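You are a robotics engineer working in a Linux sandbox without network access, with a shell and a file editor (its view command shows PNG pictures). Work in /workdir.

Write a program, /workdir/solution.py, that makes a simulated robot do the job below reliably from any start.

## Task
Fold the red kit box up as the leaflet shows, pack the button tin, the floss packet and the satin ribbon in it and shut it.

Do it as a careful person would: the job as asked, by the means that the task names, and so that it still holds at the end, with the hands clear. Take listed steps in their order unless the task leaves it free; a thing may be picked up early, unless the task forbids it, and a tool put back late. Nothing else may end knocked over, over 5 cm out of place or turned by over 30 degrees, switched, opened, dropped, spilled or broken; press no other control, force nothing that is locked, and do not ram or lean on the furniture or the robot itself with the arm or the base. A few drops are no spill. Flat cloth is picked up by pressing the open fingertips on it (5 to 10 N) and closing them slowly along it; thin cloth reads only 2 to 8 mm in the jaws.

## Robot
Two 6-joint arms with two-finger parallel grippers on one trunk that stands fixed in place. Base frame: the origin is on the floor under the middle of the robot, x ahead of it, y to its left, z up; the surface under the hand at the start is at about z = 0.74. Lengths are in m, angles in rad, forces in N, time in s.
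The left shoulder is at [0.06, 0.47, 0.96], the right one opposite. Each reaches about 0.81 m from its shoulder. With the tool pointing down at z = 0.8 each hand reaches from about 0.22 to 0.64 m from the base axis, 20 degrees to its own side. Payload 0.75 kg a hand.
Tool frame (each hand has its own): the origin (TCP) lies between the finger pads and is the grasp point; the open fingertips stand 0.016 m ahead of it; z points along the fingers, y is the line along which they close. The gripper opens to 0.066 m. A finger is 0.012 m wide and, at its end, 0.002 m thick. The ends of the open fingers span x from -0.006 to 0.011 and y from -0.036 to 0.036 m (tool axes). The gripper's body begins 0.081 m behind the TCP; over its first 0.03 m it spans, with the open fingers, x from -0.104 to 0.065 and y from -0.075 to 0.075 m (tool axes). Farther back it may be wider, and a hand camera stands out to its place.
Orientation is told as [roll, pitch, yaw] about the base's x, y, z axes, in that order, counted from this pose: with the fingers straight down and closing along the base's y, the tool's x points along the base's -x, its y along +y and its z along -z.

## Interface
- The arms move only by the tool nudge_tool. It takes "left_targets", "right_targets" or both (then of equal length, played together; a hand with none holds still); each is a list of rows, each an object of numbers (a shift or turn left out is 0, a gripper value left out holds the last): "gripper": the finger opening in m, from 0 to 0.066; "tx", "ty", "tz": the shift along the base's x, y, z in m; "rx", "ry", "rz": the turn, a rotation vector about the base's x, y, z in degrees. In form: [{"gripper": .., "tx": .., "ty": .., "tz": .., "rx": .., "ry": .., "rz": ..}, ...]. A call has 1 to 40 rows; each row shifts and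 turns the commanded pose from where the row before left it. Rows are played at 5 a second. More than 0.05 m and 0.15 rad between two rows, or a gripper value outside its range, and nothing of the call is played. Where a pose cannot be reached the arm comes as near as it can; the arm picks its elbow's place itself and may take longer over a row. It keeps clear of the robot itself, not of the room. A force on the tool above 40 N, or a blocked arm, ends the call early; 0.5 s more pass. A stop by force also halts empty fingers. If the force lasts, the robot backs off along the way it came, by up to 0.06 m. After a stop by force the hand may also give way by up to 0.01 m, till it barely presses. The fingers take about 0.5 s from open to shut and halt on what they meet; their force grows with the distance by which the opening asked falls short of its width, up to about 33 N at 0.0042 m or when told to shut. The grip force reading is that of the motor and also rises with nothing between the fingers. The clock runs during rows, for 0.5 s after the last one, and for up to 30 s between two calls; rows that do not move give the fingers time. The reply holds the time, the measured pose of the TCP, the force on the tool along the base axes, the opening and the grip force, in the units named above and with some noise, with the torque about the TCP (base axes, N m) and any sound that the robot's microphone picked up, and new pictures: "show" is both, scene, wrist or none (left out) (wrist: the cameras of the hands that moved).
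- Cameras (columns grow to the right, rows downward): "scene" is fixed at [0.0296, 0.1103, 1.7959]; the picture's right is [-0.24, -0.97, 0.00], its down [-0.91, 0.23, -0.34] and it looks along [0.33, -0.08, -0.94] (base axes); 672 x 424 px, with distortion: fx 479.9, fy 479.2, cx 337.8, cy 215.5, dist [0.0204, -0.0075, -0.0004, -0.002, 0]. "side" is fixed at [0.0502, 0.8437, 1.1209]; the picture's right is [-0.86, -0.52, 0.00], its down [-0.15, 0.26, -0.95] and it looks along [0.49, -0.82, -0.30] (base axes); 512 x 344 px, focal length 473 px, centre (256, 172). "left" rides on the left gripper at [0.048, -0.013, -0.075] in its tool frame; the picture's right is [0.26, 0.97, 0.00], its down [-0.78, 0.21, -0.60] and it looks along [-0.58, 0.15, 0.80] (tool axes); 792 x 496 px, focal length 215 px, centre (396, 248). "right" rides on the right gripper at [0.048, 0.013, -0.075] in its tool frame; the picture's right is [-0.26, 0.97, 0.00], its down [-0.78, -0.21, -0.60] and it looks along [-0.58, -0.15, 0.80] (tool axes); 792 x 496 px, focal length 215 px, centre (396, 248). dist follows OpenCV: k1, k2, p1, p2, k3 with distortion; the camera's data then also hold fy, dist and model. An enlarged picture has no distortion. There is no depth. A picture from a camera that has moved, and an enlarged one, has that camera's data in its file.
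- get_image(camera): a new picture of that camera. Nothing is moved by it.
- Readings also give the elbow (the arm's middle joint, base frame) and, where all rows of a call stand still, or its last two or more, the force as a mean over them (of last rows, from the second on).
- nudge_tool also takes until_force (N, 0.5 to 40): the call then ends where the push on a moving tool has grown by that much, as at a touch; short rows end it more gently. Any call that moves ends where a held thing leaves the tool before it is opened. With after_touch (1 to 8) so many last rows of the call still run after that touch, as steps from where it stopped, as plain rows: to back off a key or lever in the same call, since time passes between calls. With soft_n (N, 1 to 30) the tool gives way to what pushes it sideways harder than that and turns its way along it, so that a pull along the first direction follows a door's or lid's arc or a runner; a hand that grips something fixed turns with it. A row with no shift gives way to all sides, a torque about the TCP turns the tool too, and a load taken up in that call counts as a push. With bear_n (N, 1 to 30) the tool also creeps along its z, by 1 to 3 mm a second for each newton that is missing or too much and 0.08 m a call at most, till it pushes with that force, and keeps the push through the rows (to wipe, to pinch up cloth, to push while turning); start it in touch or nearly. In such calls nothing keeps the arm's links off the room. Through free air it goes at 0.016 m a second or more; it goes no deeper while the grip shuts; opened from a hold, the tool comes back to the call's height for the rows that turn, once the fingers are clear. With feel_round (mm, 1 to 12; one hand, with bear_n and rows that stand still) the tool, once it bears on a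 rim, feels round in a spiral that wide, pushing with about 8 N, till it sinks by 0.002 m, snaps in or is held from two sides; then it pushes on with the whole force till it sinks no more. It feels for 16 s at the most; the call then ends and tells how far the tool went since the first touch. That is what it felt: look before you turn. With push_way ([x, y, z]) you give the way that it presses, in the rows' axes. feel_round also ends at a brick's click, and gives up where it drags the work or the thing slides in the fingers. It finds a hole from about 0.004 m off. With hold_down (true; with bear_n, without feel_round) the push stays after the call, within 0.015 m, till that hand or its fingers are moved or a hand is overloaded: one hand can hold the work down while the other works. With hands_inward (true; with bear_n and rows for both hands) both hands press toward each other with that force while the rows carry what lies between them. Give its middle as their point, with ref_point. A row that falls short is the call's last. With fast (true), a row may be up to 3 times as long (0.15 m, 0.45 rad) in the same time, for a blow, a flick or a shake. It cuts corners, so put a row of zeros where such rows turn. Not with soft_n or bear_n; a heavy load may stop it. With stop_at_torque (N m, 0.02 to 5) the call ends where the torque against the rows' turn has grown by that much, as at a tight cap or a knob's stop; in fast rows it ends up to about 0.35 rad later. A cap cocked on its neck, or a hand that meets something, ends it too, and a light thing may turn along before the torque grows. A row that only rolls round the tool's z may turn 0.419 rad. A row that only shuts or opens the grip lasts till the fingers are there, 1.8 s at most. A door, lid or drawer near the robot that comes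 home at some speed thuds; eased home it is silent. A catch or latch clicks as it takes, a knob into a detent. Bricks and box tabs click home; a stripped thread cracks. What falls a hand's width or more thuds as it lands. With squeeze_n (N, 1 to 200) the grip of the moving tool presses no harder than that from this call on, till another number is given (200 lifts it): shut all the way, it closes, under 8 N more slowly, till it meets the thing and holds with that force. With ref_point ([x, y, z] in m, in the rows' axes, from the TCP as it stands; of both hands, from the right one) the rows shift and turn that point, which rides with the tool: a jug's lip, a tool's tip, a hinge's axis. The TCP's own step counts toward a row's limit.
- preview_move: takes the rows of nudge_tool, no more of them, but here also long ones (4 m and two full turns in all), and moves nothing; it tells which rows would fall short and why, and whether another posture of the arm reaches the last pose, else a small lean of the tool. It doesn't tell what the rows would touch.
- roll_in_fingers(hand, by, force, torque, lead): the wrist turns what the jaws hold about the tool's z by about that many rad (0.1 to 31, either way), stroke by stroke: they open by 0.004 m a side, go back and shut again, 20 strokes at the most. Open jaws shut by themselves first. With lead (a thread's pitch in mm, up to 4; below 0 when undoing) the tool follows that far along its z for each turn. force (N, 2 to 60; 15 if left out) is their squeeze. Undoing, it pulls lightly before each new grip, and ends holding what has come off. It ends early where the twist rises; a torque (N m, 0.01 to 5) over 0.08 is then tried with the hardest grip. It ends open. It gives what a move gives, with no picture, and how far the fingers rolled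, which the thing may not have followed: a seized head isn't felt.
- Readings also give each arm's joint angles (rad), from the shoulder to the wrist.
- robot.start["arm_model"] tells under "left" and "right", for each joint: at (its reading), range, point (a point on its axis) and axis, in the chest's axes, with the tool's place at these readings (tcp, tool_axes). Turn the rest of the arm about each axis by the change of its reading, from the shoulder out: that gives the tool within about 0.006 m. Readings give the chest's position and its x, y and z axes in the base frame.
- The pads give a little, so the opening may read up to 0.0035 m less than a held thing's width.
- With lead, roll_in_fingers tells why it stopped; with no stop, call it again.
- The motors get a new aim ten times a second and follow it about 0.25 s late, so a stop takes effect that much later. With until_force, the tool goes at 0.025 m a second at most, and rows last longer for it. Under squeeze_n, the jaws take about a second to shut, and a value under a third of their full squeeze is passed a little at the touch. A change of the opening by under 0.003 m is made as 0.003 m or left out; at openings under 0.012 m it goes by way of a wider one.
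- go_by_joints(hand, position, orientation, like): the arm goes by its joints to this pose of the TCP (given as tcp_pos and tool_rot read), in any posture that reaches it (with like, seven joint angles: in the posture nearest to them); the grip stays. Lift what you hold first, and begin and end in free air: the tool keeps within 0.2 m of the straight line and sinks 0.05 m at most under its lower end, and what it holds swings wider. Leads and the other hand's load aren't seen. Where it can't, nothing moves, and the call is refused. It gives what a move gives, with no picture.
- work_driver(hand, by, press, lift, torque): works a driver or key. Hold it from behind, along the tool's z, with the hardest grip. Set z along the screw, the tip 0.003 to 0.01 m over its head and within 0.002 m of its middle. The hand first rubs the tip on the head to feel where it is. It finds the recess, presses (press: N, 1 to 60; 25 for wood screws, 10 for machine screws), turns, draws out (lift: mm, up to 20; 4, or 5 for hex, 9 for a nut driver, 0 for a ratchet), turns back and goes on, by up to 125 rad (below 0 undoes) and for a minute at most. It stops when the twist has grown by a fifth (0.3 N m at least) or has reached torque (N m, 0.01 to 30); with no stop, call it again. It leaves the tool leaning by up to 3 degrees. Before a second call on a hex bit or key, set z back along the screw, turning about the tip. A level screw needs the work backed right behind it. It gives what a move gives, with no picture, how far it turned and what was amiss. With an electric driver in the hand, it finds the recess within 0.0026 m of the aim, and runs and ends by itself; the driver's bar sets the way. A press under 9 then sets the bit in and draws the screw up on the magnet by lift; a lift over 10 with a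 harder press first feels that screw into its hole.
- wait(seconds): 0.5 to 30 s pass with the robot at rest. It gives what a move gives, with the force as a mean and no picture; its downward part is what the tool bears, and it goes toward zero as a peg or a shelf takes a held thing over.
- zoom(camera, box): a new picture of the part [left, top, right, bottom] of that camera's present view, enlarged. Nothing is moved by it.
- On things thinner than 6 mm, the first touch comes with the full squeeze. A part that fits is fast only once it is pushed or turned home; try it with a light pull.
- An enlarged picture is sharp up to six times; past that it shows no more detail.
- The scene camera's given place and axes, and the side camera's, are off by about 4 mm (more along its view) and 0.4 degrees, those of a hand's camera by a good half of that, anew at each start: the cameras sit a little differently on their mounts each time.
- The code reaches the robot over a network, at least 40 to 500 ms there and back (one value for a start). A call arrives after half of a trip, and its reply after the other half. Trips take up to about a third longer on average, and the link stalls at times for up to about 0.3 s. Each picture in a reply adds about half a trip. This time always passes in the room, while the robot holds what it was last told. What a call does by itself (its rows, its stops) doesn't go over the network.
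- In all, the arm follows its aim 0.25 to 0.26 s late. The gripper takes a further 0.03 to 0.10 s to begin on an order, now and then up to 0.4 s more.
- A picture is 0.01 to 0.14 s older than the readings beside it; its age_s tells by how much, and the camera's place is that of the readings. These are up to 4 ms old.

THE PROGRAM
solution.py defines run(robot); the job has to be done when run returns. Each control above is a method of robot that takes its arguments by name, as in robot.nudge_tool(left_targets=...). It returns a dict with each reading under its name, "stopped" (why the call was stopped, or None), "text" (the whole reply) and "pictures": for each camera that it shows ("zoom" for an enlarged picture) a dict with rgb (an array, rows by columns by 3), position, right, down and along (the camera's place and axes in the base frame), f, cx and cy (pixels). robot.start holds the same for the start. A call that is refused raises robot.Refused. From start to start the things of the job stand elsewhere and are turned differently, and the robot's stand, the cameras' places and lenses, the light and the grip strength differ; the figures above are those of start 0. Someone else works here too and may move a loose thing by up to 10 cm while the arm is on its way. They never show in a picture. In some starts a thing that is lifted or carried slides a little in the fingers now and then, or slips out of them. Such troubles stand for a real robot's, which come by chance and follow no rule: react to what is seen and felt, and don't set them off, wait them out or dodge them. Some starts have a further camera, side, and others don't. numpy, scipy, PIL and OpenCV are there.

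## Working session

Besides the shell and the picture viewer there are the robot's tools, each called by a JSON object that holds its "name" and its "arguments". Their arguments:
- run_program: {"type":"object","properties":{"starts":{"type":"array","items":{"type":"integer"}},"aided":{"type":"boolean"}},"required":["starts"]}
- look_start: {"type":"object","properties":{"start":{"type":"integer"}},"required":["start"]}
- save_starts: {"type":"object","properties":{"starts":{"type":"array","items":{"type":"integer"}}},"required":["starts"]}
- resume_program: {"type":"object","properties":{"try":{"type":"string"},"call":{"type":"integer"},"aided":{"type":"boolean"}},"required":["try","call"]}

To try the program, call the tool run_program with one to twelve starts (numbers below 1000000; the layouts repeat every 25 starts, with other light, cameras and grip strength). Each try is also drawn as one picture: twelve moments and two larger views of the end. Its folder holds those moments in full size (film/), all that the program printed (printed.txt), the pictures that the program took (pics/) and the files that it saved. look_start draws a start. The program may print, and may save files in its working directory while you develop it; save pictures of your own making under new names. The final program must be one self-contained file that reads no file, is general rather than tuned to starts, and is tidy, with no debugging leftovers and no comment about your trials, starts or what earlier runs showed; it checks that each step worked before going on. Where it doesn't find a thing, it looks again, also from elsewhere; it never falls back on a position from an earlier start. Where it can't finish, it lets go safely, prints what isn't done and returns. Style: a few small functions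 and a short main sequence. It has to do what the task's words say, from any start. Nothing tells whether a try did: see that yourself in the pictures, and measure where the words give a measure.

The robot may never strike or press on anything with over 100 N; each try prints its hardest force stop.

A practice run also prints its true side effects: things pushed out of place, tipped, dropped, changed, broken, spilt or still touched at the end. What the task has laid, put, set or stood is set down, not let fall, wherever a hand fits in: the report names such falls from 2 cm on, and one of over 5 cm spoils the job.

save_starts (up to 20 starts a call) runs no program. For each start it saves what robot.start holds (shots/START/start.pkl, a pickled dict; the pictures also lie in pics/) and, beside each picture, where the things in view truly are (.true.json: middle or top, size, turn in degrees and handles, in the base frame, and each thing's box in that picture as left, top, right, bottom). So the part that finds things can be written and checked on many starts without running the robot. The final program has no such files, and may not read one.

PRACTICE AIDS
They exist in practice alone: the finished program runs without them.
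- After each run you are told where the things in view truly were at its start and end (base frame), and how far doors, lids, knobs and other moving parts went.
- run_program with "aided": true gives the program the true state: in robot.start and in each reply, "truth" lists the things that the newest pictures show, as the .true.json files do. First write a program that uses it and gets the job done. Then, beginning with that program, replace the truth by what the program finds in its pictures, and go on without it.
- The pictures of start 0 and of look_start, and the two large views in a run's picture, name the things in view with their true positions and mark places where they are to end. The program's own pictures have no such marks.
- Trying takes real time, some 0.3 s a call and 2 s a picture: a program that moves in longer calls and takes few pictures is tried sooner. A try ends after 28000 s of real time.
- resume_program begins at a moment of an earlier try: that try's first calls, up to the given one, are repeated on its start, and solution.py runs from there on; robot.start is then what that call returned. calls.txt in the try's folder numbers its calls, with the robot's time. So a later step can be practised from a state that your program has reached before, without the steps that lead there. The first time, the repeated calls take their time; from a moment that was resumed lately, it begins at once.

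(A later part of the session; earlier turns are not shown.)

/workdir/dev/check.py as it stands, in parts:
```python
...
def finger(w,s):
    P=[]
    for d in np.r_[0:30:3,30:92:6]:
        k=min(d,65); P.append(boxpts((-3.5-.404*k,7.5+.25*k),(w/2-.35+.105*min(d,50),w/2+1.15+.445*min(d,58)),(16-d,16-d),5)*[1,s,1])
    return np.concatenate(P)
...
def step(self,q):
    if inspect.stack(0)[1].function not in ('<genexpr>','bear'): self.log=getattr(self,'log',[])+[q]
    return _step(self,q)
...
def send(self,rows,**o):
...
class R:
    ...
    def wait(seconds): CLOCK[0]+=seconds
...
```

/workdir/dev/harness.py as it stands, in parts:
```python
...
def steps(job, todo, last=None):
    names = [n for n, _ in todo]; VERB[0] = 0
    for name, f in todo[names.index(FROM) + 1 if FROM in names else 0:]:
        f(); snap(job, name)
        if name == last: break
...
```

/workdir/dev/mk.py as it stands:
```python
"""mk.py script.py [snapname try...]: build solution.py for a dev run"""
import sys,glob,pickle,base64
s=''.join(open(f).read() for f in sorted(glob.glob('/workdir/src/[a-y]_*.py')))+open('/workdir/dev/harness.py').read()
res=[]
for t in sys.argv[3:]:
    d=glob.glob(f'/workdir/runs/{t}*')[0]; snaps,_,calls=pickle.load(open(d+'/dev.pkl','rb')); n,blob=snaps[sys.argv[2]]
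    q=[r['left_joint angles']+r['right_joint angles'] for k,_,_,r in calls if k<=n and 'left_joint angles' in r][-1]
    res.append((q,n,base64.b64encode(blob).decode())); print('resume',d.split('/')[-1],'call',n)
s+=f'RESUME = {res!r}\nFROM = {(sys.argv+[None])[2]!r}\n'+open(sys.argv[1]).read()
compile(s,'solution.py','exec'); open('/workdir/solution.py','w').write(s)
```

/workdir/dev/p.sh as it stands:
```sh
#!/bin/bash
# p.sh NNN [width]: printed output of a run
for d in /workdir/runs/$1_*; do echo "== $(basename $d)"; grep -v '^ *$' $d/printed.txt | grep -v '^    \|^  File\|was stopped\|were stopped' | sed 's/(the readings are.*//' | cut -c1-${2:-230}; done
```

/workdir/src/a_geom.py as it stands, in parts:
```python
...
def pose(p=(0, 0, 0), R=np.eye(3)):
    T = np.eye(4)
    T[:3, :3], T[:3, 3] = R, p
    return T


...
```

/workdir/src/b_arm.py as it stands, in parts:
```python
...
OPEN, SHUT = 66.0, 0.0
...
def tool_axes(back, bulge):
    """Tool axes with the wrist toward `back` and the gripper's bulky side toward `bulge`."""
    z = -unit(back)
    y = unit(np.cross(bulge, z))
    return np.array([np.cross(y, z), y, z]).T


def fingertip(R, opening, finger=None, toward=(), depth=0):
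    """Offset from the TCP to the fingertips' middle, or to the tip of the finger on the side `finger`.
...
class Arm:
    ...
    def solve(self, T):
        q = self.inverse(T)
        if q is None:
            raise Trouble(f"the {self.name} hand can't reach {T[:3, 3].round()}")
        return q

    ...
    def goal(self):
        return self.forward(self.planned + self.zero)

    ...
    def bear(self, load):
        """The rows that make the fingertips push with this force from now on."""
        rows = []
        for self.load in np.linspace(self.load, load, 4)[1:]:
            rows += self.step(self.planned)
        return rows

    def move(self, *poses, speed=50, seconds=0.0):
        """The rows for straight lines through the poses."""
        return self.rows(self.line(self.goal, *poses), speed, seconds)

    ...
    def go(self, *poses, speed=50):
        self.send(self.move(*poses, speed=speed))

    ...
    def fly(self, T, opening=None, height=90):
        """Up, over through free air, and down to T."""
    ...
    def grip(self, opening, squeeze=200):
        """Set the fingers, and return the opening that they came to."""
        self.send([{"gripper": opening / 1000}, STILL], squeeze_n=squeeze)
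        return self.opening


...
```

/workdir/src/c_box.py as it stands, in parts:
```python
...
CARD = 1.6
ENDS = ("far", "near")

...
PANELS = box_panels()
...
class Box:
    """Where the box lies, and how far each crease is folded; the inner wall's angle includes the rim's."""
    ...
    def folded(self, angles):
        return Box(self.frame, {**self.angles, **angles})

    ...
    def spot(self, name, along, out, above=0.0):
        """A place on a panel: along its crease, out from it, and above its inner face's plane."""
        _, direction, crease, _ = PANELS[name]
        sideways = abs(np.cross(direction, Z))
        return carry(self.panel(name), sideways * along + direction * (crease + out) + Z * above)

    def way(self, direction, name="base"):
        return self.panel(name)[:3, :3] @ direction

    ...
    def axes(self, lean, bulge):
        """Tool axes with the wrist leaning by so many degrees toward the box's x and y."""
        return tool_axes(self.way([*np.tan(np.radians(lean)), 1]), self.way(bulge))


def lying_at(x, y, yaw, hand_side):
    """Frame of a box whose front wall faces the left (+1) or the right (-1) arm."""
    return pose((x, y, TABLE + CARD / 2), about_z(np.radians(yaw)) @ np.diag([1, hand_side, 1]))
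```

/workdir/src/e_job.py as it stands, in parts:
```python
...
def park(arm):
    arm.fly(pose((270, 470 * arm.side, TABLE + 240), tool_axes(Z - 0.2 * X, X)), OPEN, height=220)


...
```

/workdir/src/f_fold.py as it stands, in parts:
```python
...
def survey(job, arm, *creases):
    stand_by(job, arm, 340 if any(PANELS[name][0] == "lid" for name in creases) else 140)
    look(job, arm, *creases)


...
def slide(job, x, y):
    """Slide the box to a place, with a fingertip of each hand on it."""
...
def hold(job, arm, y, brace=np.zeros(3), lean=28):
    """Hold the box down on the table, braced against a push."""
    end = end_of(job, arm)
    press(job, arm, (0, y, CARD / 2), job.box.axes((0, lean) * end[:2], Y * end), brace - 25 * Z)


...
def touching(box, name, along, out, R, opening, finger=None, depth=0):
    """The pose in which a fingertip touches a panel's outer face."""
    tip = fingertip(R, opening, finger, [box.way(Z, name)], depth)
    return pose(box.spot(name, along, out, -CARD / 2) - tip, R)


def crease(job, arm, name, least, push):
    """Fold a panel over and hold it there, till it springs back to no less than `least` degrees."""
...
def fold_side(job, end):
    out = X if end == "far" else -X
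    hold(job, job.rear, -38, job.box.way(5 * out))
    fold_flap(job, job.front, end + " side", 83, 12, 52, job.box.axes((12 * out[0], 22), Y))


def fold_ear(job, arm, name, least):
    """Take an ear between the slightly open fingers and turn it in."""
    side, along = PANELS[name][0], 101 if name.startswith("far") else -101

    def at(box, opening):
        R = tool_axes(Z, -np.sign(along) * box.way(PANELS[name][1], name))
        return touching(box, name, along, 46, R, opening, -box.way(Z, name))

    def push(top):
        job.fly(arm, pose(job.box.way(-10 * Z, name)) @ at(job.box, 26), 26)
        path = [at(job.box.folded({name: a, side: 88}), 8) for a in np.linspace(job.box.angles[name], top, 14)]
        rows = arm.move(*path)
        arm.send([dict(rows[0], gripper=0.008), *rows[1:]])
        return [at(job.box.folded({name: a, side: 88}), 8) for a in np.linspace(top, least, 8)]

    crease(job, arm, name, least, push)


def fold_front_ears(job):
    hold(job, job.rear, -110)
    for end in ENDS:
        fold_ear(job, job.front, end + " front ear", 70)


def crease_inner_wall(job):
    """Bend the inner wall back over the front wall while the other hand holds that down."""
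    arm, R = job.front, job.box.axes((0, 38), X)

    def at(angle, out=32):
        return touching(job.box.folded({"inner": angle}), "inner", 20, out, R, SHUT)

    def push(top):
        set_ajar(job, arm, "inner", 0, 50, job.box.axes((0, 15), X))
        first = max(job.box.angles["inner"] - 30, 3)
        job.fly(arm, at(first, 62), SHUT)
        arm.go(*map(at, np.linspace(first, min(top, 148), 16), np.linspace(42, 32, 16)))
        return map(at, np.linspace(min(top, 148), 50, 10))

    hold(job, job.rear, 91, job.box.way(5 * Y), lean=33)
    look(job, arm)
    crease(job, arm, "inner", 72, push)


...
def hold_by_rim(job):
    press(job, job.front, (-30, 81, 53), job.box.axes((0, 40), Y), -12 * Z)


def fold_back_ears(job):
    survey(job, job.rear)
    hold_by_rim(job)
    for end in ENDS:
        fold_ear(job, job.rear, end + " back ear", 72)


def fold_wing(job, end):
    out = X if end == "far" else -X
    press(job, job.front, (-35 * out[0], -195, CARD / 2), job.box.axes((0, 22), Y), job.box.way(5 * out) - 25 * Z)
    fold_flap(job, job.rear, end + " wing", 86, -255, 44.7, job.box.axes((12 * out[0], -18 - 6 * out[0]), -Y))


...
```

{"name": "resume_program", "arguments": {"try": "040_start0", "call": 268, "aided": true}}

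```text
start 0: the program ran to its end; ended at 768 s after 29 calls; force stops 0; side effects: kit box lid is still touched; picture: runs/041_start0/film.png
truly, at the start (base frame, m): red kit box middle [0.405, 0.036, 0.741], turned 175.0 degrees; button tin middle [0.358, 0.318, 0.749], turned 24.0 degrees; red kit box inside top [0.405, 0.035, 0.742], turned 175.0 degrees; floss packet middle [0.544, 0.387, 0.749], turned -134.0 degrees; satin ribbon middle [0.414, -0.467, 0.749], turned -1.0 degrees; red kit box inner wall middle [0.42, 0.202, 0.741], turned to -0.0 degrees (shut 90.0, open 0.0); red kit box wall top middle [0.417, 0.174, 0.741], turned to -0.0 degrees (shut 90.0, open 0.0); red kit box front wall middle [0.415, 0.146, 0.741], turned to -0.0 degrees (shut 90.0, open 0.0); red kit box left front ear middle [0.521, 0.138, 0.741], turned to -0.0 degrees (shut 90.0, open 0.0); red kit box right back ear middle [0.289, -0.064, 0.741], turned to 0.0 degrees (shut 90.0, open 0.0); red kit box back wall middle [0.396, -0.074, 0.741], turned to -0.0 degrees (shut 90.0, open 0.0); red kit box right lid wing middle [0.288, -0.176, 0.741], turned to 0.0 degrees (shut 90.0, open 0.0); red kit box lid middle [0.386, -0.181, 0.741], turned to 0.0 degrees (shut 90.0, open 0.0); red kit box right front ear middle [0.309, 0.156, 0.741], turned to -0.0 degrees (shut 90.0, open 0.0); red kit box right side middle [0.299, 0.045, 0.741], turned to -0.0 degrees (shut 90.0, open 0.0); red kit box left lid wing middle [0.484, -0.193, 0.741], turned to 0.0 degrees (shut 90.0, open 0.0)
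truly, at the end (base frame, m): red kit box middle [0.407, 0.245, 0.741], turned -173.0 degrees; button tin middle [0.353, 0.346, 0.749], turned 7.0 degrees; red kit box inside top [0.407, 0.244, 0.742], turned -173.0 degrees; floss packet middle [0.544, 0.387, 0.749], turned -134.0 degrees; satin ribbon middle [0.414, -0.467, 0.749], turned -1.0 degrees; red kit box lid middle [0.427, 0.078, 0.818], turned to 63.5 degrees (shut 90.0, open 0.0); red kit box wall top middle [0.397, 0.327, 0.793], turned to 95.5 degrees (shut 90.0, open 0.0); red kit box front wall middle [0.397, 0.329, 0.767], turned to 89.5 degrees (shut 90.0, open 0.0); red kit box inner wall middle [0.397, 0.324, 0.767], turned to 83.7 degrees (shut 90.0, open 0.0); red kit box left lid wing middle [0.5, 0.104, 0.83], turned to 94.7 degrees (shut 90.0, open 0.0); red kit box lid flap middle [0.429, 0.065, 0.904], turned to 82.4 degrees (shut 90.0, open 0.0); red kit box right front ear middle [0.345, 0.321, 0.767], turned to 89.6 degrees (shut 90.0, open 0.0); red kit box left front ear middle [0.448, 0.333, 0.767], turned to 89.6 degrees (shut 90.0, open 0.0); red kit box right lid wing middle [0.348, 0.086, 0.83], turned to 88.3 degrees (shut 90.0, open 0.0); red kit box back wall middle [0.42, 0.135, 0.743], turned to 3.1 degrees (shut 90.0, open 0.0); red kit box left back ear middle [0.471, 0.166, 0.767], turned to 81.1 degrees (shut 90.0, open 0.0)
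truly, parts that move: red kit box inner wall turns from 90 (shut) to 0 (open) degrees: -0 at the start, -0 to 97.5 on the way, 83.7 at the end; red kit box wall top turns from 90 (shut) to 0 (open) degrees: -0 at the start, -0 to 101.2 on the way, 95.5 at the end; red kit box front wall turns from 90 (shut) to 0 (open) degrees: -0 at the start, -0 to 90.5 on the way, 89.5 at the end; red kit box left front ear turns from 90 (shut) to 0 (open) degrees: -0 at the start, -0 to 94.9 on the way, 89.6 at the end; red kit box right back ear turns from 90 (shut) to 0 (open) degrees: 0 at the start, -11.3 to 138.1 on the way, 76.1 at the end; red kit box back wall turns from 90 (shut) to 0 (open) degrees: -0 at the start, -0.2 to 9.2 on the way, 3.1 at the end; red kit box right lid wing turns from 90 (shut) to 0 (open) degrees: 0 at the start, 0 to 156.3 on the way, 88.3 at the end; red kit box lid turns from 90 (shut) to 0 (open) degrees: 0 at the start, 0 to 91.9 on the way, 63.5 at the end
```

```bash
cd /workdir; dev/p.sh 041 170 | sed 's/TRUE //; s/front=90 rim=9. inner=1[78]. //; s/fs=.. ffe=90//; s/ns=90 nfe=90//' | cut -c1-160; python3 dev/post.py 041_start0 277 300
```

```text
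== 041_start0
== resumed #268 t=691
  #277 (406.8,98.2,0.1) flap=83  fbe=75 fw=95  nbe=75 nw=93 
== slide6 #277 t=713
  #283 (411.8,104.0,-0.2) back=7 lid=14 flap=83  fbe=75 fw=95  nbe=75 nw=90 4
  #288 (412.7,107.6,-0.4) back=3 lid=3 flap=82  fbe=75 fw=95  nbe=75 nw=90 8
== lifted #290 t=749
  #293 (423.7,117.3,6.0) back=9 lid=92 flap=82 fs=90 ffe=91 fbe=83 fw=95 ns=90 nfe=91 nbe=76 nw=89 8
== raised #293 t=755
  #296 (401.7,247.7,7.2) back=3 lid=63 flap=82 fs=90 ffe=91 fbe=81 fw=95 ns=90 nfe=91 nbe=76 nw=88 
== lowered #296 t=762
Traceback (most recent call last):
<run_path>.Trouble: the right hand can't reach [419. 133. 811.]
278 r 22 tips [  -0.  -320.5   65.7] F [-4.6  0.4  4.2] w=0.0 
279 l 35 tips [ -58.2 -204.1   19.6] [ -99.  -203.9   19.5] F [-1.4  3.4  2.3] w=40.0 
280 l 2 tips [ -78.4 -203.7   17.2] F [-2.4  4.6  1.7] w=0.8 
281 l 11 tips [ -72.4 -182.6   65.9] F [ 5.  -7.7 -4.8] w=0.8 
284 r 8 tips [  -3.3 -275.8   66.2] F [-5.1 -1.9  4.1] w=0.0 
285 l 2 tips [ -62.  -188.2   65.8] [ -92.7 -188.5   65.7] F [ 4.5 -6.  -5. ] w=29.9 
286 l 8 tips [ -63.2 -149.6   98.1] [ -93.9 -150.    98. ] F [ 4.1 -7.6 -3.9] w=29.9 
289 l 34 tips [-30.5  81.8  65.8] F [-0.1 -0.1  2.9] w=0.0 
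290 l 7 tips [-30.7  82.   52.1] F [-0.5 -0.  14.3] w=0.0 
291 r 26 tips [  25.8 -102.6  106. ] F [ -5.4 -16.1   9.2] w=0.0 
294 r 27 tips [  1.4 -43.5  83.8] [  1.8 -86.7  39.9] F [-7.3 -6.4 -0.2] w=60.8 
297 l 24 tips [ -0.6 119.1  81.7] F [-3.8 -2.   2.8] w=0.0 
```

View /workdir/runs/041_start0/film.png

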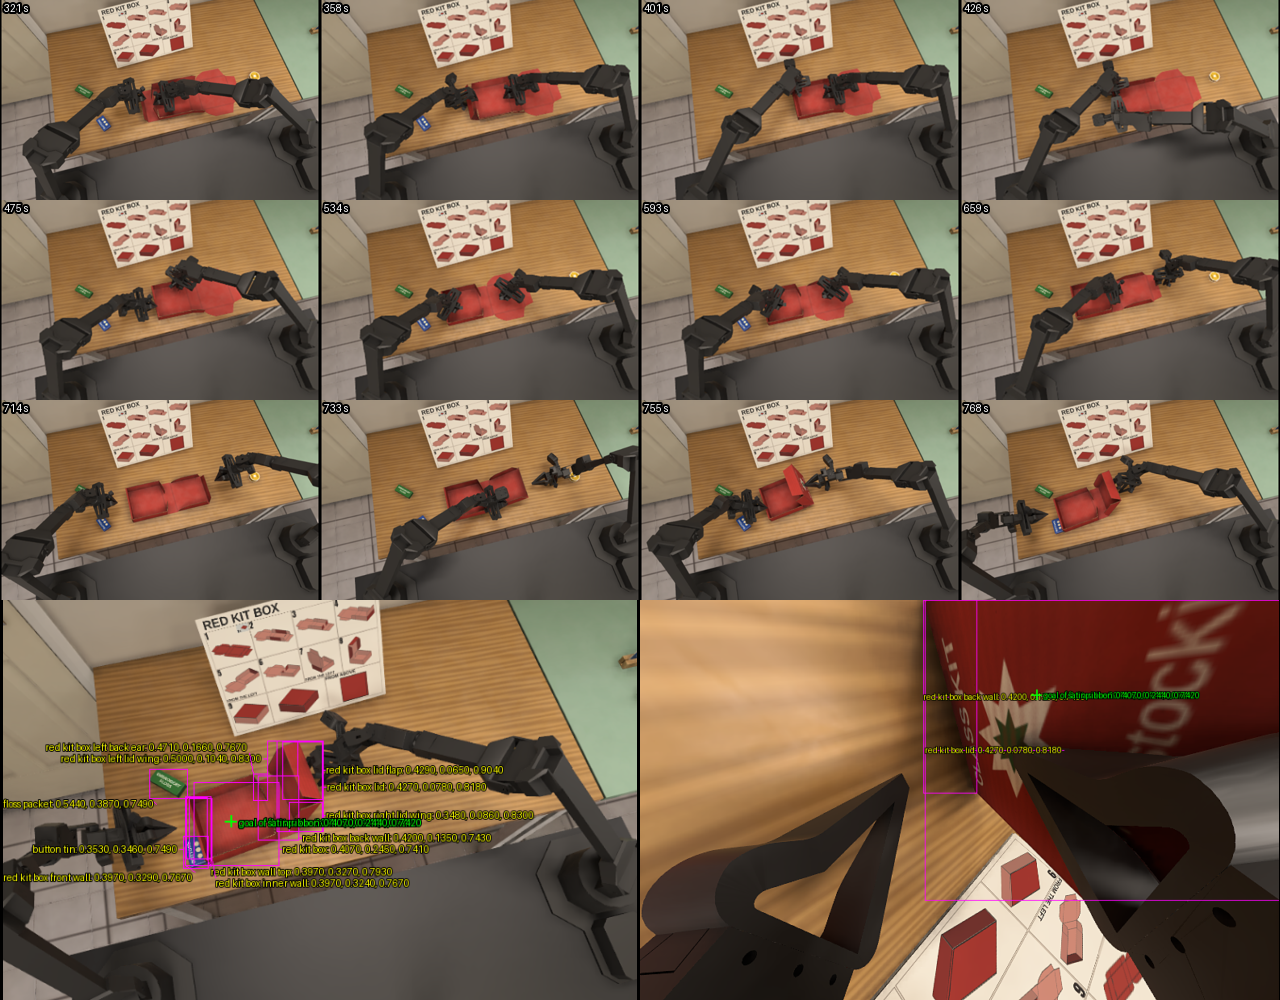

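```bash
cd /workdir
cat >> src/f_fold.py <<'E'


def fold_back_wall(job):
    """Take the lid by its flap and swing it up, pulled taut so that only the back wall's crease gives."""
    arm, flat = job.rear, job.box.folded({"back": 0, "lid": 0})

    def swing(angles):
        rows = []
        for angle in angles:
            arm.load = flat.folded({"back": angle}).way(-4 * Y, "lid")
            rows += arm.step(arm.solve(at(angle)))
        return rows

    def at(angle):
        box = flat.folded({"back": angle, "flap": min(80, 105 - angle)})
        R = tool_axes(box.way(-Y, "flap"), box.way(X))
        return pose(box.spot("flap", 0, 14) - fingertip(R, SHUT), R)

    hold(job, job.front, 15, lean=20)
    job.fly(arm, at(0), 40)
    arm.grip(SHUT, 15)
    arm.send(swing(np.linspace(0, 88, 30)))
    look(job, job.front)
    job.robot.wait(seconds=10)
    arm.send(swing(np.linspace(88, 40, 16)) + arm.bear(0 * Z))
    look(job, job.front)
    arm.grip(OPEN)
    look(job, job.front)
    arm.go(pose(-60 * arm.goal[:3, 2]) @ arm.goal)
    look(job, job.front)
E
cat > /tmp/w/s2.py <<'E'
A={**dict.fromkeys(PANELS,0.),'front':90,'rim':90,'inner':180,'far side':89,'near side':89,'far front ear':90,'near front ear':90,'far back ear':75,'near back ear':75,'far wing':94,'near wing':94,'flap':83}
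job.box=Box(lying_at(395,-25*SIDE,0,SIDE),A)
QUIET[0]=True
for a in job.arms: park(a)
QUIET[0]=False
fold_back_wall(job)
E
python3 dev/check.py 1 /tmp/w/s2.py 2>&1 | grep -v '^  '
cat > dev/s12.py <<'E'
look = truth_look
def script(job):
    steps(job, [('slide6', None), ('slide7', lambda: slide(job, 392, -25)), ('back', lambda: fold_back_wall(job)), ('w', lambda: (job.robot.wait(seconds=10), look(job, job.front)))])
E
python3 dev/mk.py dev/s12.py slide6 041_start0
```

```text
fly<fly<press<hold                     F n22 q2<0.85 q4 0.3 q5 0.80..1.16 q6 2.3 |  | fing rim 21
press<hold<fold_back_wall              F n 7 q2<0.88 q4 0.3 q5 0.77..0.79 q6 2.3 | table 58 | fing inner 13
fly<fly<fold_back_wall                 L n12 q2<0.42 q4 0.3 q5 0.60..1.16 q6 0.1 |  | fing flap 17
fold_back_wall                         L n30 q2<0.67 q4 0.3 q5 0.60..1.83 q6 0.9 |  | fing flap 0
fold_back_wall                         L n19 q2<0.67 q4 0.2 q5 1.31..1.83 q6 0.9 |  |
go<fold_back_wall                      L n 9 q2<0.31 q4 0.2 q5 1.32..1.49 q6 0.7 |  |
clock 44
resume 041_start0 call 277
```

{"name": "resume_program", "arguments": {"try": "041_start0", "call": 277, "aided": true}}

```text
start 0: the program ran to its end; ended at 752 s after 13 calls; force stops 1, the hardest at 44 N; side effects: kit box is still touched; kit box flap is still touched; picture: runs/042_start0/film.png
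truly, at the start (base frame, m): red kit box middle [0.405, 0.036, 0.741], turned 175.0 degrees; button tin middle [0.358, 0.318, 0.749], turned 24.0 degrees; red kit box inside top [0.405, 0.035, 0.742], turned 175.0 degrees; floss packet middle [0.544, 0.387, 0.749], turned -134.0 degrees; satin ribbon middle [0.414, -0.467, 0.749], turned -1.0 degrees; red kit box inner wall middle [0.42, 0.202, 0.741], turned to -0.0 degrees (shut 90.0, open 0.0); red kit box wall top middle [0.417, 0.174, 0.741], turned to -0.0 degrees (shut 90.0, open 0.0); red kit box front wall middle [0.415, 0.146, 0.741], turned to -0.0 degrees (shut 90.0, open 0.0); red kit box left front ear middle [0.521, 0.138, 0.741], turned to -0.0 degrees (shut 90.0, open 0.0); red kit box right back ear middle [0.289, -0.064, 0.741], turned to 0.0 degrees (shut 90.0, open 0.0); red kit box back wall middle [0.396, -0.074, 0.741], turned to -0.0 degrees (shut 90.0, open 0.0); red kit box right lid wing middle [0.288, -0.176, 0.741], turned to 0.0 degrees (shut 90.0, open 0.0); red kit box lid middle [0.386, -0.181, 0.741], turned to 0.0 degrees (shut 90.0, open 0.0); red kit box right front ear middle [0.309, 0.156, 0.741], turned to -0.0 degrees (shut 90.0, open 0.0); red kit box right side middle [0.299, 0.045, 0.741], turned to -0.0 degrees (shut 90.0, open 0.0); red kit box left lid wing middle [0.484, -0.193, 0.741], turned to 0.0 degrees (shut 90.0, open 0.0)
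truly, at the end (base frame, m): red kit box middle [0.403, -0.017, 0.749], turned 180.0 degrees; button tin middle [0.358, 0.318, 0.749], turned 24.0 degrees; red kit box inside top [0.403, -0.019, 0.75], turned 180.0 degrees; floss packet middle [0.544, 0.387, 0.749], turned -134.0 degrees; satin ribbon middle [0.414, -0.467, 0.749], turned -1.0 degrees; red kit box lid flap middle [0.402, -0.179, 0.953], turned to 28.3 degrees (shut 90.0, open 0.0); red kit box inner wall middle [0.403, 0.064, 0.769], turned to 101.2 degrees (shut 90.0, open 0.0); red kit box front wall middle [0.403, 0.069, 0.767], turned to 89.6 degrees (shut 90.0, open 0.0); red kit box wall top middle [0.403, 0.069, 0.794], turned to 77.9 degrees (shut 90.0, open 0.0); red kit box right side middle [0.321, -0.015, 0.775], turned to 88.4 degrees (shut 90.0, open 0.0); red kit box left side middle [0.484, -0.016, 0.775], turned to 88.4 degrees (shut 90.0, open 0.0); red kit box left front ear middle [0.456, 0.066, 0.768], turned to 90.1 degrees (shut 90.0, open 0.0); red kit box lid middle [0.402, -0.168, 0.853], turned to 58.8 degrees (shut 90.0, open 0.0); red kit box right back ear middle [0.348, -0.103, 0.783], turned to 77.0 degrees (shut 90.0, open 0.0); red kit box left back ear middle [0.457, -0.104, 0.783], turned to 77.0 degrees (shut 90.0, open 0.0); red kit box right lid wing middle [0.326, -0.148, 0.861], turned to 92.8 degrees (shut 90.0, open 0.0)
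truly, parts that move: red kit box inner wall turns from 90 (shut) to 0 (open) degrees: -0 at the start, -0 to 101.2 on the way, 101.2 at the end; red kit box wall top turns from 90 (shut) to 0 (open) degrees: -0 at the start, -0 to 94.5 on the way, 77.9 at the end; red kit box front wall turns from 90 (shut) to 0 (open) degrees: -0 at the start, -0 to 89.6 on the way, 89.6 at the end; red kit box left front ear turns from 90 (shut) to 0 (open) degrees: -0 at the start, -0 to 90.1 on the way, 90.1 at the end; red kit box right back ear turns from 90 (shut) to 0 (open) degrees: 0 at the start, 0 to 77 on the way, 77 at the end; red kit box back wall turns from 90 (shut) to 0 (open) degrees: -0 at the start, -0.1 to 13.8 on the way, 13.8 at the end; red kit box right lid wing turns from 90 (shut) to 0 (open) degrees: 0 at the start, 0 to 92.9 on the way, 92.8 at the end; red kit box lid turns from 90 (shut) to 0 (open) degrees: 0 at the start, 0 to 59 on the way, 58.8 at the end
```

```bash
cd /workdir; cat > dev/q.sh <<'E'
#!/bin/bash
/workdir/dev/p.sh $1 190 | sed 's/TRUE //; s/front=90 rim=9. inner=1[78]. //; s/fs=.. ffe=9.//; s/ns=.. nfe=9.//' | cut -c1-160
E
chmod +x dev/q.sh; dev/q.sh 042; python3 dev/post.py 042_start0 286 310
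```

```text
== 042_start0
== resumed #277 t=714
  #285 (397.3,-18.9,0.1) flap=82  fbe=75 fw=95  nbe=75 nw=93 
== slide7 #285 t=734
  #290 !! stopped in row 26 (left hand): the force on the tool passed its limit at 44 N 
Traceback (most recent call last):
<run_path>.Trouble: stopped in row 26 (left hand): the force on the tool passed its limit at 44 N 
286 l 9 tips [-2.3 13.4 16.9] F [-0.1 -0.4  2.6] w=0.0 
287 l 7 tips [-3.5 14.8  0.4] F [-2.6  3.9 25.3] w=0.0 
288 r 20 tips [  -1.4 -280.2   15.7] [  -1.5 -320.4    8.7] F [1.  0.4 2.6] w=40.0 
289 r 2 tips [  -3.7 -299.4    9.8] F [ 1.7 -0.2  1.6] w=0.8 
290 r 30 tips [  -3.2 -159.2  199.3] F [8.2 8.7 0.1] w=0.8 stopped in row 26 (left hand): the force on the tool passed its limit at 44 N (the readings are from after the stop); the commanded pose is now the measured one
```

```bash
cd /workdir
python3 - <<'E'
s=open('/workdir/src/f_fold.py').read()
old=s[s.index("def fold_ear("):s.index("def fold_front_ears")]
new='''def fold_ear(job, arm, name, least, height, out, gap):
    """Take an ear between the slightly open fingers and turn it in."""
    side, sign = PANELS[name][0], 1 if name.startswith("far") else -1

    def at(box, opening):
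        R = tool_axes(Z, -sign * box.way(PANELS[name][1], name))
        return touching(box, name, sign * (81 + height), out, R, opening, -box.way(Z, name))

    def sweep(start, end):
        return [at(job.box.folded({name: a, side: 88}), gap) for a in np.linspace(start, end, 14)]

    def push(top):
        job.fly(arm, pose(job.box.way(-10 * Z, name)) @ at(job.box, 26), 26)
        rows = arm.move(*sweep(job.box.angles[name], top))
        arm.send([dict(rows[0], gripper=gap / 1000), *rows[1:]])
        return sweep(top, least)

    crease(job, arm, name, least, push)


'''
s=s.replace(old,new).replace('end + " front ear", 70)','end + " front ear", 70, 20, 46, 8)').replace('end + " back ear", 72)','end + " back ear", 87, 32, 49, 5)')
s=s.replace("    for end in ENDS:\n        fold_ear(job, job.rear","    for end in ENDS:\n        fold_ear(job, job.rear")
open('/workdir/src/f_fold.py','w').write(s)
E
cat > /tmp/w/s3.py <<'E'
A={**dict.fromkeys(PANELS,0.),'front':90,'rim':90,'inner':180,'far side':89,'near side':89,'far front ear':90,'near front ear':90}
job.box=Box(lying_at(392,-22*SIDE,0,SIDE),A)
QUIET[0]=True
for a in job.arms: park(a)
QUIET[0]=False
fold_back_ears(job)
E
python3 dev/check.py 1 /tmp/w/s3.py 2>&1 | grep -v '^  ' | grep 'push\|reach'
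cat > dev/s12.py <<'E'
look = truth_look
def script(job):
    steps(job, [('slide7', None), ('bears', lambda: fold_back_ears(job)), ('back', lambda: fold_back_wall(job)), ('w', lambda: (job.robot.wait(seconds=10), look(job, job.front)))])
E
python3 dev/mk.py dev/s12.py slide7 042_start0
```

```text
fly<fly<push<crease                    L n35 q2<0.79 q4 0.7 q5 0.60..1.18 q6 1.6 |  | fing far back ear 11
push<crease<fold_ear<fold_back_ears    L n30 q2<1.01 q4 0.0 q5 1.04..1.31 q6 2.1 |  | fing far side 0
fly<fly<push<crease                    L n10 q2<0.47 q4 0.7 q5 0.60..0.91 q6 2.5 |  | fing near back ear 11
push<crease<fold_ear<fold_back_ears    L n30 q2<0.70 q4 0.0 q5 0.79..1.01 q6 2.5 | hand 8 | fing near side 1
resume 042_start0 call 285
```

```bash
cd /workdir; sed -i 's/(-30, 81, 53), job.box.axes((0, 40), Y)/(50, 81, 53), job.box.axes((0, 42), Y)/' src/f_fold.py; python3 dev/check.py 1 /tmp/w/s3.py 2>&1 | grep -v '^  ' | grep 'push\|reach\|press'; python3 dev/mk.py dev/s12.py slide7 042_start0
```

```text
fly<fly<press<hold_by_rim              F n21 q2<0.66 q4 1.0 q5 0.70..1.16 q6 1.5 |  | fing rim 16
press<hold_by_rim<fold_back_ears       F n 7 q2<0.69 q4 1.1 q5 0.69..0.70 q6 1.4 | table 54 | fing front 2
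fly<fly<push<crease                    L n35 q2<0.79 q4 0.7 q5 0.60..1.18 q6 1.6 |  | fing far back ear 11
push<crease<fold_ear<fold_back_ears    L n30 q2<1.01 q4 0.0 q5 1.04..1.31 q6 2.1 |  | fing far side 0
fly<fly<push<crease                    L n10 q2<0.47 q4 0.7 q5 0.60..0.91 q6 2.5 |  | fing near back ear 11
push<crease<fold_ear<fold_back_ears    L n30 q2<0.70 q4 0.0 q5 0.79..1.01 q6 2.5 | hand 50 | fing near side 1
resume 042_start0 call 285
```

{"name": "resume_program", "arguments": {"try": "042_start0", "call": 285, "aided": true}}

```text
start 0: the program ran to its end; ended at 936 s after 47 calls; force stops 0; side effects: none; picture: runs/043_start0/film.png
truly, at the start (base frame, m): red kit box middle [0.405, 0.036, 0.741], turned 175.0 degrees; button tin middle [0.358, 0.318, 0.749], turned 24.0 degrees; red kit box inside top [0.405, 0.035, 0.742], turned 175.0 degrees; floss packet middle [0.544, 0.387, 0.749], turned -134.0 degrees; satin ribbon middle [0.414, -0.467, 0.749], turned -1.0 degrees; red kit box inner wall middle [0.42, 0.202, 0.741], turned to -0.0 degrees (shut 90.0, open 0.0); red kit box wall top middle [0.417, 0.174, 0.741], turned to -0.0 degrees (shut 90.0, open 0.0); red kit box front wall middle [0.415, 0.146, 0.741], turned to -0.0 degrees (shut 90.0, open 0.0); red kit box left front ear middle [0.521, 0.138, 0.741], turned to -0.0 degrees (shut 90.0, open 0.0); red kit box right back ear middle [0.289, -0.064, 0.741], turned to 0.0 degrees (shut 90.0, open 0.0); red kit box back wall middle [0.396, -0.074, 0.741], turned to -0.0 degrees (shut 90.0, open 0.0); red kit box right lid wing middle [0.288, -0.176, 0.741], turned to 0.0 degrees (shut 90.0, open 0.0); red kit box lid middle [0.386, -0.181, 0.741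], turned to 0.0 degrees (shut 90.0, open 0.0); red kit box right front ear middle [0.309, 0.156, 0.741], turned to -0.0 degrees (shut 90.0, open 0.0); red kit box right side middle [0.299, 0.045, 0.741], turned to -0.0 degrees (shut 90.0, open 0.0); red kit box left lid wing middle [0.484, -0.193, 0.741], turned to 0.0 degrees (shut 90.0, open 0.0)
truly, at the end (base frame, m): red kit box middle [0.385, -0.017, 0.741], turned 176.0 degrees; button tin middle [0.358, 0.318, 0.749], turned 24.0 degrees; red kit box inside top [0.385, -0.018, 0.742], turned 176.0 degrees; floss packet middle [0.544, 0.387, 0.749], turned -134.0 degrees; satin ribbon middle [0.414, -0.467, 0.749], turned -1.0 degrees; red kit box wall top middle [0.391, 0.065, 0.793], turned to 94.3 degrees (shut 90.0, open 0.0); red kit box front wall middle [0.391, 0.068, 0.767], turned to 89.5 degrees (shut 90.0, open 0.0); red kit box inner wall middle [0.391, 0.063, 0.767], turned to 84.9 degrees (shut 90.0, open 0.0); red kit box left side middle [0.466, -0.023, 0.767], turned to 89.6 degrees (shut 90.0, open 0.0); red kit box left back ear middle [0.432, -0.103, 0.767], turned to 89.3 degrees (shut 90.0, open 0.0); red kit box back wall middle [0.377, -0.127, 0.741], turned to -0.0 degrees (shut 90.0, open 0.0); red kit box right back ear middle [0.325, -0.099, 0.767], turned to 81.0 degrees (shut 90.0, open 0.0); red kit box lid middle [0.369, -0.234, 0.741], turned to 0.0 degrees (shut 90.0, open 0.0); red kit box left lid wing middle [0.445, -0.243, 0.762], turned to 94.2 degrees (shut 90.0, open 0.0); red kit box right lid wing middle [0.293, -0.232, 0.762], turned to 92.3 degrees (shut 90.0, open 0.0); red kit box right side middle [0.304, -0.011, 0.767], turned to 89.5 degrees (shut 90.0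, open 0.0)
truly, parts that move: red kit box inner wall turns from 90 (shut) to 0 (open) degrees: -0 at the start, -0 to 84.9 on the way, 84.9 at the end; red kit box wall top turns from 90 (shut) to 0 (open) degrees: -0 at the start, -0 to 94.5 on the way, 94.3 at the end; red kit box front wall turns from 90 (shut) to 0 (open) degrees: -0 at the start, -0 to 90 on the way, 89.5 at the end; red kit box left front ear turns from 90 (shut) to 0 (open) degrees: -0 at the start, -0 to -0 on the way, -0 at the end; red kit box right back ear turns from 90 (shut) to 0 (open) degrees: 0 at the start, 0 to 159.9 on the way, 81 at the end; red kit box back wall turns from 90 (shut) to 0 (open) degrees: -0 at the start, -0.2 to -0 on the way, -0 at the end; red kit box right lid wing turns from 90 (shut) to 0 (open) degrees: 0 at the start, 0 to 92.9 on the way, 92.3 at the end; red kit box lid turns from 90 (shut) to 0 (open) degrees: 0 at the start, 0 to 0.1 on the way, 0 at the end
```

```bash
cd /workdir; dev/q.sh 043; python3 dev/post.py 043_start0 305 335
```

```text
== 043_start0
== resumed #285 t=734
  #288 (397.3,-18.9,0.1) flap=82  fbe=75 fw=95  nbe=75 nw=93 
  #297 (400.3,-21.1,1.7) flap=82  fbe=86 fw=95  nbe=75 nw=93 
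  #304 (405.3,-24.1,3.5) flap=82  fbe=89 fw=94  nbe=75 nw=93 
  #311 (403.3,-24.1,2.2) flap=82  fbe=89 fw=94  nbe=84 nw=93 
  #318 (394.3,-22.1,0.9) flap=82  fbe=89 fw=94  nbe=83 nw=92 
  #325 (390.3,-19.2,-2.4) flap=82  fbe=89 fw=94  nbe=81 nw=92 
  #332 (381.3,-14.3,-3.8) flap=82  fbe=89 fw=94  nbe=81 nw=92 
Traceback (most recent call last):
<run_path>.Trouble: the near back ear doesn't stay folded
305 r 18 tips [-30.3 -79.4  31.9] [ -37.4 -105.7   32. ] F [-0.6  0.5  3. ] w=26.5 
306 r 18 tips [-69.1 -35.3  31.4] [-63.8 -36.8  31.5] F [ 7.6  8.2 -4.6] w=4.7 
308 r 15 tips [-32.2 -82.9  31.3] [-32.5 -88.6  31.3] F [ 6.9  8.  -3.2] w=4.9 
309 r 19 tips [   4.9 -132.1   95.3] [  -0.8 -132.1   94.8] F [ 6.6  4.  -2.5] w=4.9 
312 r 19 tips [-30.9 -73.   33. ] [-33.8 -99.6  33.1] F [1.4 0.7 3.2] w=26.0 
313 r 17 tips [-79.2 -33.7  31.8] [-73.7 -34.5  31.8] F [ 7.   8.6 -3.7] w=4.7 
315 r 17 tips [-32.1 -82.1  32.6] [-32.4 -87.3  32.6] F [ 6.9  7.1 -3.7] w=4.4 
316 r 19 tips [   4.2 -131.5   94.8] [  -1.  -131.4   94.4] F [ 6.7  3.8 -3.9] w=4.4 
319 r 19 tips [-30.7 -73.8  32.3] [ -34.  -100.9   32.4] F [1.1 1.1 2.9] w=26.5 
320 r 17 tips [-79.  -34.4  31.7] [-73.  -35.2  31.8] F [ 5.5  8.5 -3.4] w=5.2 
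322 r 17 tips [-33.1 -80.6  32.6] [-33.5 -86.3  32.6] F [ 5.9  7.3 -2.8] w=4.9 
323 r 19 tips [   4.9 -130.2   95.9] [  -0.7 -130.2   95.4] F [ 6.8  4.7 -3.8] w=4.9 
326 r 18 tips [-31.4 -75.3  34.3] [ -35.7 -101.7   34.3] F [1.1 1.9 2.6] w=26.0 
327 r 18 tips [-78.4 -34.3  30.6] [-72.5 -35.2  30.7] F [ 6.1  7.7 -3.4] w=5.2 
329 r 17 tips [-33.1 -81.5  31.9] [-33.4 -87.2  31.9] F [ 5.6  8.3 -4.4] w=4.9 
330 r 19 tips [   4.9 -130.5   96.4] [  -0.8 -130.4   95.9] F [ 6.3  5.6 -2.9] w=4.9 
```

```bash
cd /workdir; python3 - <<'E'
s=open('/workdir/src/f_fold.py').read()
old=s[s.index("def fold_ear("):s.index("def crease_inner_wall")]
new='''def fold_front_ear(job, end):
    """Take an ear between the slightly open fingers and turn it in."""
    arm, name, sign = job.front, end + " front ear", ENDS[end]

    def at(box, opening):
        R = tool_axes(Z, -sign * box.way(Y, name))
        return touching(box, name, sign * 101, 46, R, opening, -box.way(Z, name))

    def sweep(start, stop):
        return [at(job.box.folded({name: a, end + " side": 88}), 8) for a in np.linspace(start, stop, 14)]

    def push(top):
        job.fly(arm, pose(job.box.way(-10 * Z, name)) @ at(job.box, 26), 26)
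        rows = arm.move(*sweep(job.box.angles[name], top))
        arm.send([dict(rows[0], gripper=0.008), *rows[1:]])
        return sweep(top, 70)

    crease(job, arm, name, 70, push)


def fold_front_ears(job):
    hold(job, job.rear, -110)
    for end in ENDS:
        fold_front_ear(job, end)


'''
s=s.replace(old,new)
old=s[s.index("def fold_back_ears"):s.index("def fold_wing")]
new='''def fold_back_ear(job, end):
    """Sweep an ear round with one finger. It has to stay in past the back wall's crease, or it blocks that wall."""
    arm, name, R = job.rear, end + " back ear", job.box.axes((0, -8), -Y)

    def at(angle):
        return touching(job.box.folded({name: angle}), name, ENDS[end] * 111, 42, R, OPEN,
                        job.box.way(-ENDS[end] * X), depth=18)

    def push(top):
        first = job.box.angles[name] - 20
        job.fly(arm, at(first), OPEN)
        arm.go(*map(at, np.linspace(first, top, 20)))
        return map(at, np.linspace(top, 70, 10))

    crease(job, arm, name, 88, push)


def fold_back_ears(job):
    survey(job, job.rear)
    hold_by_rim(job)
    for end in ENDS:
        fold_back_ear(job, end)


'''
s=s.replace(old,new)
s=s.replace("(50, 81, 53), job.box.axes((0, 42), Y)","(0, 81, 53), job.box.axes((0, 30), Y)")
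s=s.replace('out = X if end == "far" else -X','out = ENDS[end] * X')
open('/workdir/src/f_fold.py','w').write(s)
s=open('/workdir/src/c_box.py').read()
s=s.replace('ENDS = ("far", "near")','ENDS = {"far": 1, "near": -1}')
open('/workdir/src/c_box.py','w').write(s)
E
python3 dev/check.py 1 /tmp/w/s3.py 2>&1 | grep -v '^  ' | grep 'push\|reach\|press'; python3 dev/mk.py dev/s12.py slide7 042_start0
```

```text
fly<fly<press<hold_by_rim              F n20 q2<0.56 q4 0.7 q5 0.65..1.16 q6 1.8 |  | fing rim 17
press<hold_by_rim<fold_back_ears       F n 7 q2<0.60 q4 0.7 q5 0.62..0.64 q6 1.8 |  | fing front 2
fly<fly<push<crease                    L n12 q2<0.95 q4 0.7 q5 0.60..1.25 q6 2.1 | leaf 37 | fing far back ear 17
go<push<crease<fold_back_ear           L n18 q2<1.01 q4 0.1 q5 0.98..1.19 q6 2.2 | leaf 37 | fing far back ear 1
fly<fly<push<crease                    L n11 q2<0.37 q4 0.7 q5 0.57..0.71 q6 2.5 | slab 14 | fing near back ear 17
go<push<crease<fold_back_ear           L n18 q2<0.57 q4 0.2 q5 0.57..0.75 q6 2.5 | slab 14 | fing near back ear 1
resume 042_start0 call 285
```

{"name": "resume_program", "arguments": {"try": "042_start0", "call": 285, "aided": true}}

```text
start 0: the program ran to its end; ended at 835 s after 40 calls; force stops 0; side effects: kit box is still touched; picture: runs/044_start0/film.png
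truly, at the start (base frame, m): red kit box middle [0.405, 0.036, 0.741], turned 175.0 degrees; button tin middle [0.358, 0.318, 0.749], turned 24.0 degrees; red kit box inside top [0.405, 0.035, 0.742], turned 175.0 degrees; floss packet middle [0.544, 0.387, 0.749], turned -134.0 degrees; satin ribbon middle [0.414, -0.467, 0.749], turned -1.0 degrees; red kit box inner wall middle [0.42, 0.202, 0.741], turned to -0.0 degrees (shut 90.0, open 0.0); red kit box wall top middle [0.417, 0.174, 0.741], turned to -0.0 degrees (shut 90.0, open 0.0); red kit box front wall middle [0.415, 0.146, 0.741], turned to -0.0 degrees (shut 90.0, open 0.0); red kit box left front ear middle [0.521, 0.138, 0.741], turned to -0.0 degrees (shut 90.0, open 0.0); red kit box right back ear middle [0.289, -0.064, 0.741], turned to 0.0 degrees (shut 90.0, open 0.0); red kit box back wall middle [0.396, -0.074, 0.741], turned to -0.0 degrees (shut 90.0, open 0.0); red kit box right lid wing middle [0.288, -0.176, 0.741], turned to 0.0 degrees (shut 90.0, open 0.0); red kit box lid middle [0.386, -0.181, 0.741], turned to 0.0 degrees (shut 90.0, open 0.0); red kit box right front ear middle [0.309, 0.156, 0.741], turned to -0.0 degrees (shut 90.0, open 0.0); red kit box right side middle [0.299, 0.045, 0.741], turned to -0.0 degrees (shut 90.0, open 0.0); red kit box left lid wing middle [0.484, -0.193, 0.741], turned to 0.0 degrees (shut 90.0, open 0.0)
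truly, at the end (base frame, m): red kit box middle [0.401, -0.022, 0.741], turned 180.0 degrees; button tin middle [0.358, 0.318, 0.749], turned 24.0 degrees; red kit box inside top [0.401, -0.023, 0.742], turned 180.0 degrees; floss packet middle [0.544, 0.387, 0.749], turned -134.0 degrees; satin ribbon middle [0.414, -0.467, 0.749], turned -1.0 degrees; red kit box inner wall middle [0.401, 0.058, 0.767], turned to 84.7 degrees (shut 90.0, open 0.0); red kit box front wall middle [0.401, 0.063, 0.767], turned to 89.5 degrees (shut 90.0, open 0.0); red kit box wall top middle [0.401, 0.061, 0.793], turned to 94.5 degrees (shut 90.0, open 0.0); red kit box left front ear middle [0.453, 0.061, 0.767], turned to 89.6 degrees (shut 90.0, open 0.0); red kit box right side middle [0.32, -0.021, 0.767], turned to 89.9 degrees (shut 90.0, open 0.0); red kit box left side middle [0.482, -0.022, 0.767], turned to 89.6 degrees (shut 90.0, open 0.0); red kit box lid flap middle [0.4, -0.286, 0.881], turned to 53.2 degrees (shut 90.0, open 0.0); red kit box right back ear middle [0.347, -0.099, 0.767], turned to 99.3 degrees (shut 90.0, open 0.0); red kit box left back ear middle [0.454, -0.1, 0.767], turned to 97.5 degrees (shut 90.0, open 0.0); red kit box back wall middle [0.4, -0.128, 0.756], turned to 33.9 degrees (shut 90.0, open 0.0); red kit box lid middle [0.4, -0.217, 0.814], turned to -0.7 degrees (shut 90.0, open 0.0)
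truly, parts that move: red kit box inner wall turns from 90 (shut) to 0 (open) degrees: -0 at the start, -0 to 84.7 on the way, 84.7 at the end; red kit box wall top turns from 90 (shut) to 0 (open) degrees: -0 at the start, -0 to 94.5 on the way, 94.5 at the end; red kit box front wall turns from 90 (shut) to 0 (open) degrees: -0 at the start, -0 to 89.9 on the way, 89.5 at the end; red kit box left front ear turns from 90 (shut) to 0 (open) degrees: -0 at the start, -0 to 89.6 on the way, 89.6 at the end; red kit box right back ear turns from 90 (shut) to 0 (open) degrees: 0 at the start, 0 to 166.3 on the way, 99.3 at the end; red kit box back wall turns from 90 (shut) to 0 (open) degrees: -0 at the start, -0 to 85.1 on the way, 33.9 at the end; red kit box right lid wing turns from 90 (shut) to 0 (open) degrees: 0 at the start, 0 to 92.8 on the way, 92.8 at the end; red kit box lid turns from 90 (shut) to 0 (open) degrees: 0 at the start, -0.7 to 4.5 on the way, -0.7 at the end
```

```bash
cd /workdir; dev/q.sh 044; python3 dev/post.py 044_start0 289 335
```

```text
== 044_start0
== resumed #285 t=734
  #288 (397.3,-18.9,0.1) flap=82  fbe=75 fw=95  nbe=75 nw=93 
  #297 (397.3,-18.9,0.1) flap=82  fbe=98 fw=95  nbe=75 nw=93 
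  #304 (397.3,-18.9,0.1) flap=82  fbe=98 fw=95  nbe=99 nw=93 
== bears #304 t=781
  #312 (397.3,-19.1,0.1) back=85 lid=4 flap=16  fbe=98 fw=95  nbe=99 nw=93 
  #316 (397.4,-59.1,-28.7) back=85 flap=64  fbe=98 fw=95  nbe=99 nw=93 
  #319 (397.1,-61.3,-32.1) back=85 flap=53  fbe=98 fw=95  nbe=99 nw=93 
  #322 (397.2,-19.2,0.1) back=34 flap=53  fbe=98 fw=95  nbe=99 nw=93 
== back #322 t=823
  #325 (397.2,-19.2,0.1) back=34 flap=53  fbe=98 fw=95  nbe=99 nw=93 
== w #325 t=834
289 l 4 tips [ 0.6 80.5 69.9] F [-3.2  3.7  2.9] w=0.0 
290 l 7 tips [-1.4 81.1 51.1] F [ 2.3 -1.4 13.1] w=0.0 
291 r 10 tips [ 121.1 -115.5   30.7] [  54.3 -115.4   30.6] F [2.1 0.5 2.2] w=66.0 
292 r 12 tips [133.4 -41.6  31.2] [ 66.6 -42.   31.5] F [-11.8 -11.    1.1] w=66.0 
294 r 10 tips [ 111.6 -108.3   27.6] [  44.8 -108.    27.9] F [ 9.   6.9 -3.2] w=66.0 
295 r 10 tips [  35.7 -131.9   98.4] [ -30.9 -131.8   92.7] F [ 6.6  5.2 -3. ] w=66.0 
298 r 10 tips [ -53.6 -116.7   27.9] [-120.4 -116.6   27.9] F [0.9 1.7 2.7] w=66.0 
299 r 12 tips [-67.3 -42.5  29.9] [-134.1  -42.5   29.8] F [ 3.1  3.2 -0.2] w=66.0 
301 r 10 tips [ -44.5 -107.7   29.6] [-111.3 -107.5   29.7] F [ 3.6  6.3 -4. ] w=66.0 
302 r 10 tips [  35.5 -131.8   97.5] [ -31.1 -131.7   91.9] F [ 6.6  4.8 -2.4] w=66.0 
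305 l 8 tips [-1.3 80.7 71.5] F [ 0.4  1.3 -3.8] w=0.0 
306 l 9 tips [-1.1 14.3 17.1] F [-0.5 -0.5  2.5] w=0.0 
307 l 7 tips [-2.5 14.6 -0. ] F [-0.4  1.  26. ] w=0.0 
308 r 20 tips [   1.1 -283.5   17.4] [   0.7 -323.7   10.5] F [ 1.4 -0.5  2.6] w=40.0 
309 r 2 tips [  -0.8 -299.2   13.2] F [2.2 1.3 4.3] w=0.8 
310 r 30 tips [ -2.4 -86.1 224.4] F [-11.8 -14.4 -12.4] w=0.8 
314 r 19 tips [  -2.  -242.5  151.4] F [ 5.   6.4 -3. ] w=0.8 
317 r 2 tips [  82.1 -153.1  144. ] [ 113.4 -209.5  161.5] F [ 1.1  4.1 -1.9] w=66.0 
320 r 9 tips [  80.9 -131.6  202.1] [ 115.4 -186.1  219.5] F [ 0.1 -0.4 -4.4] w=66.0 
```

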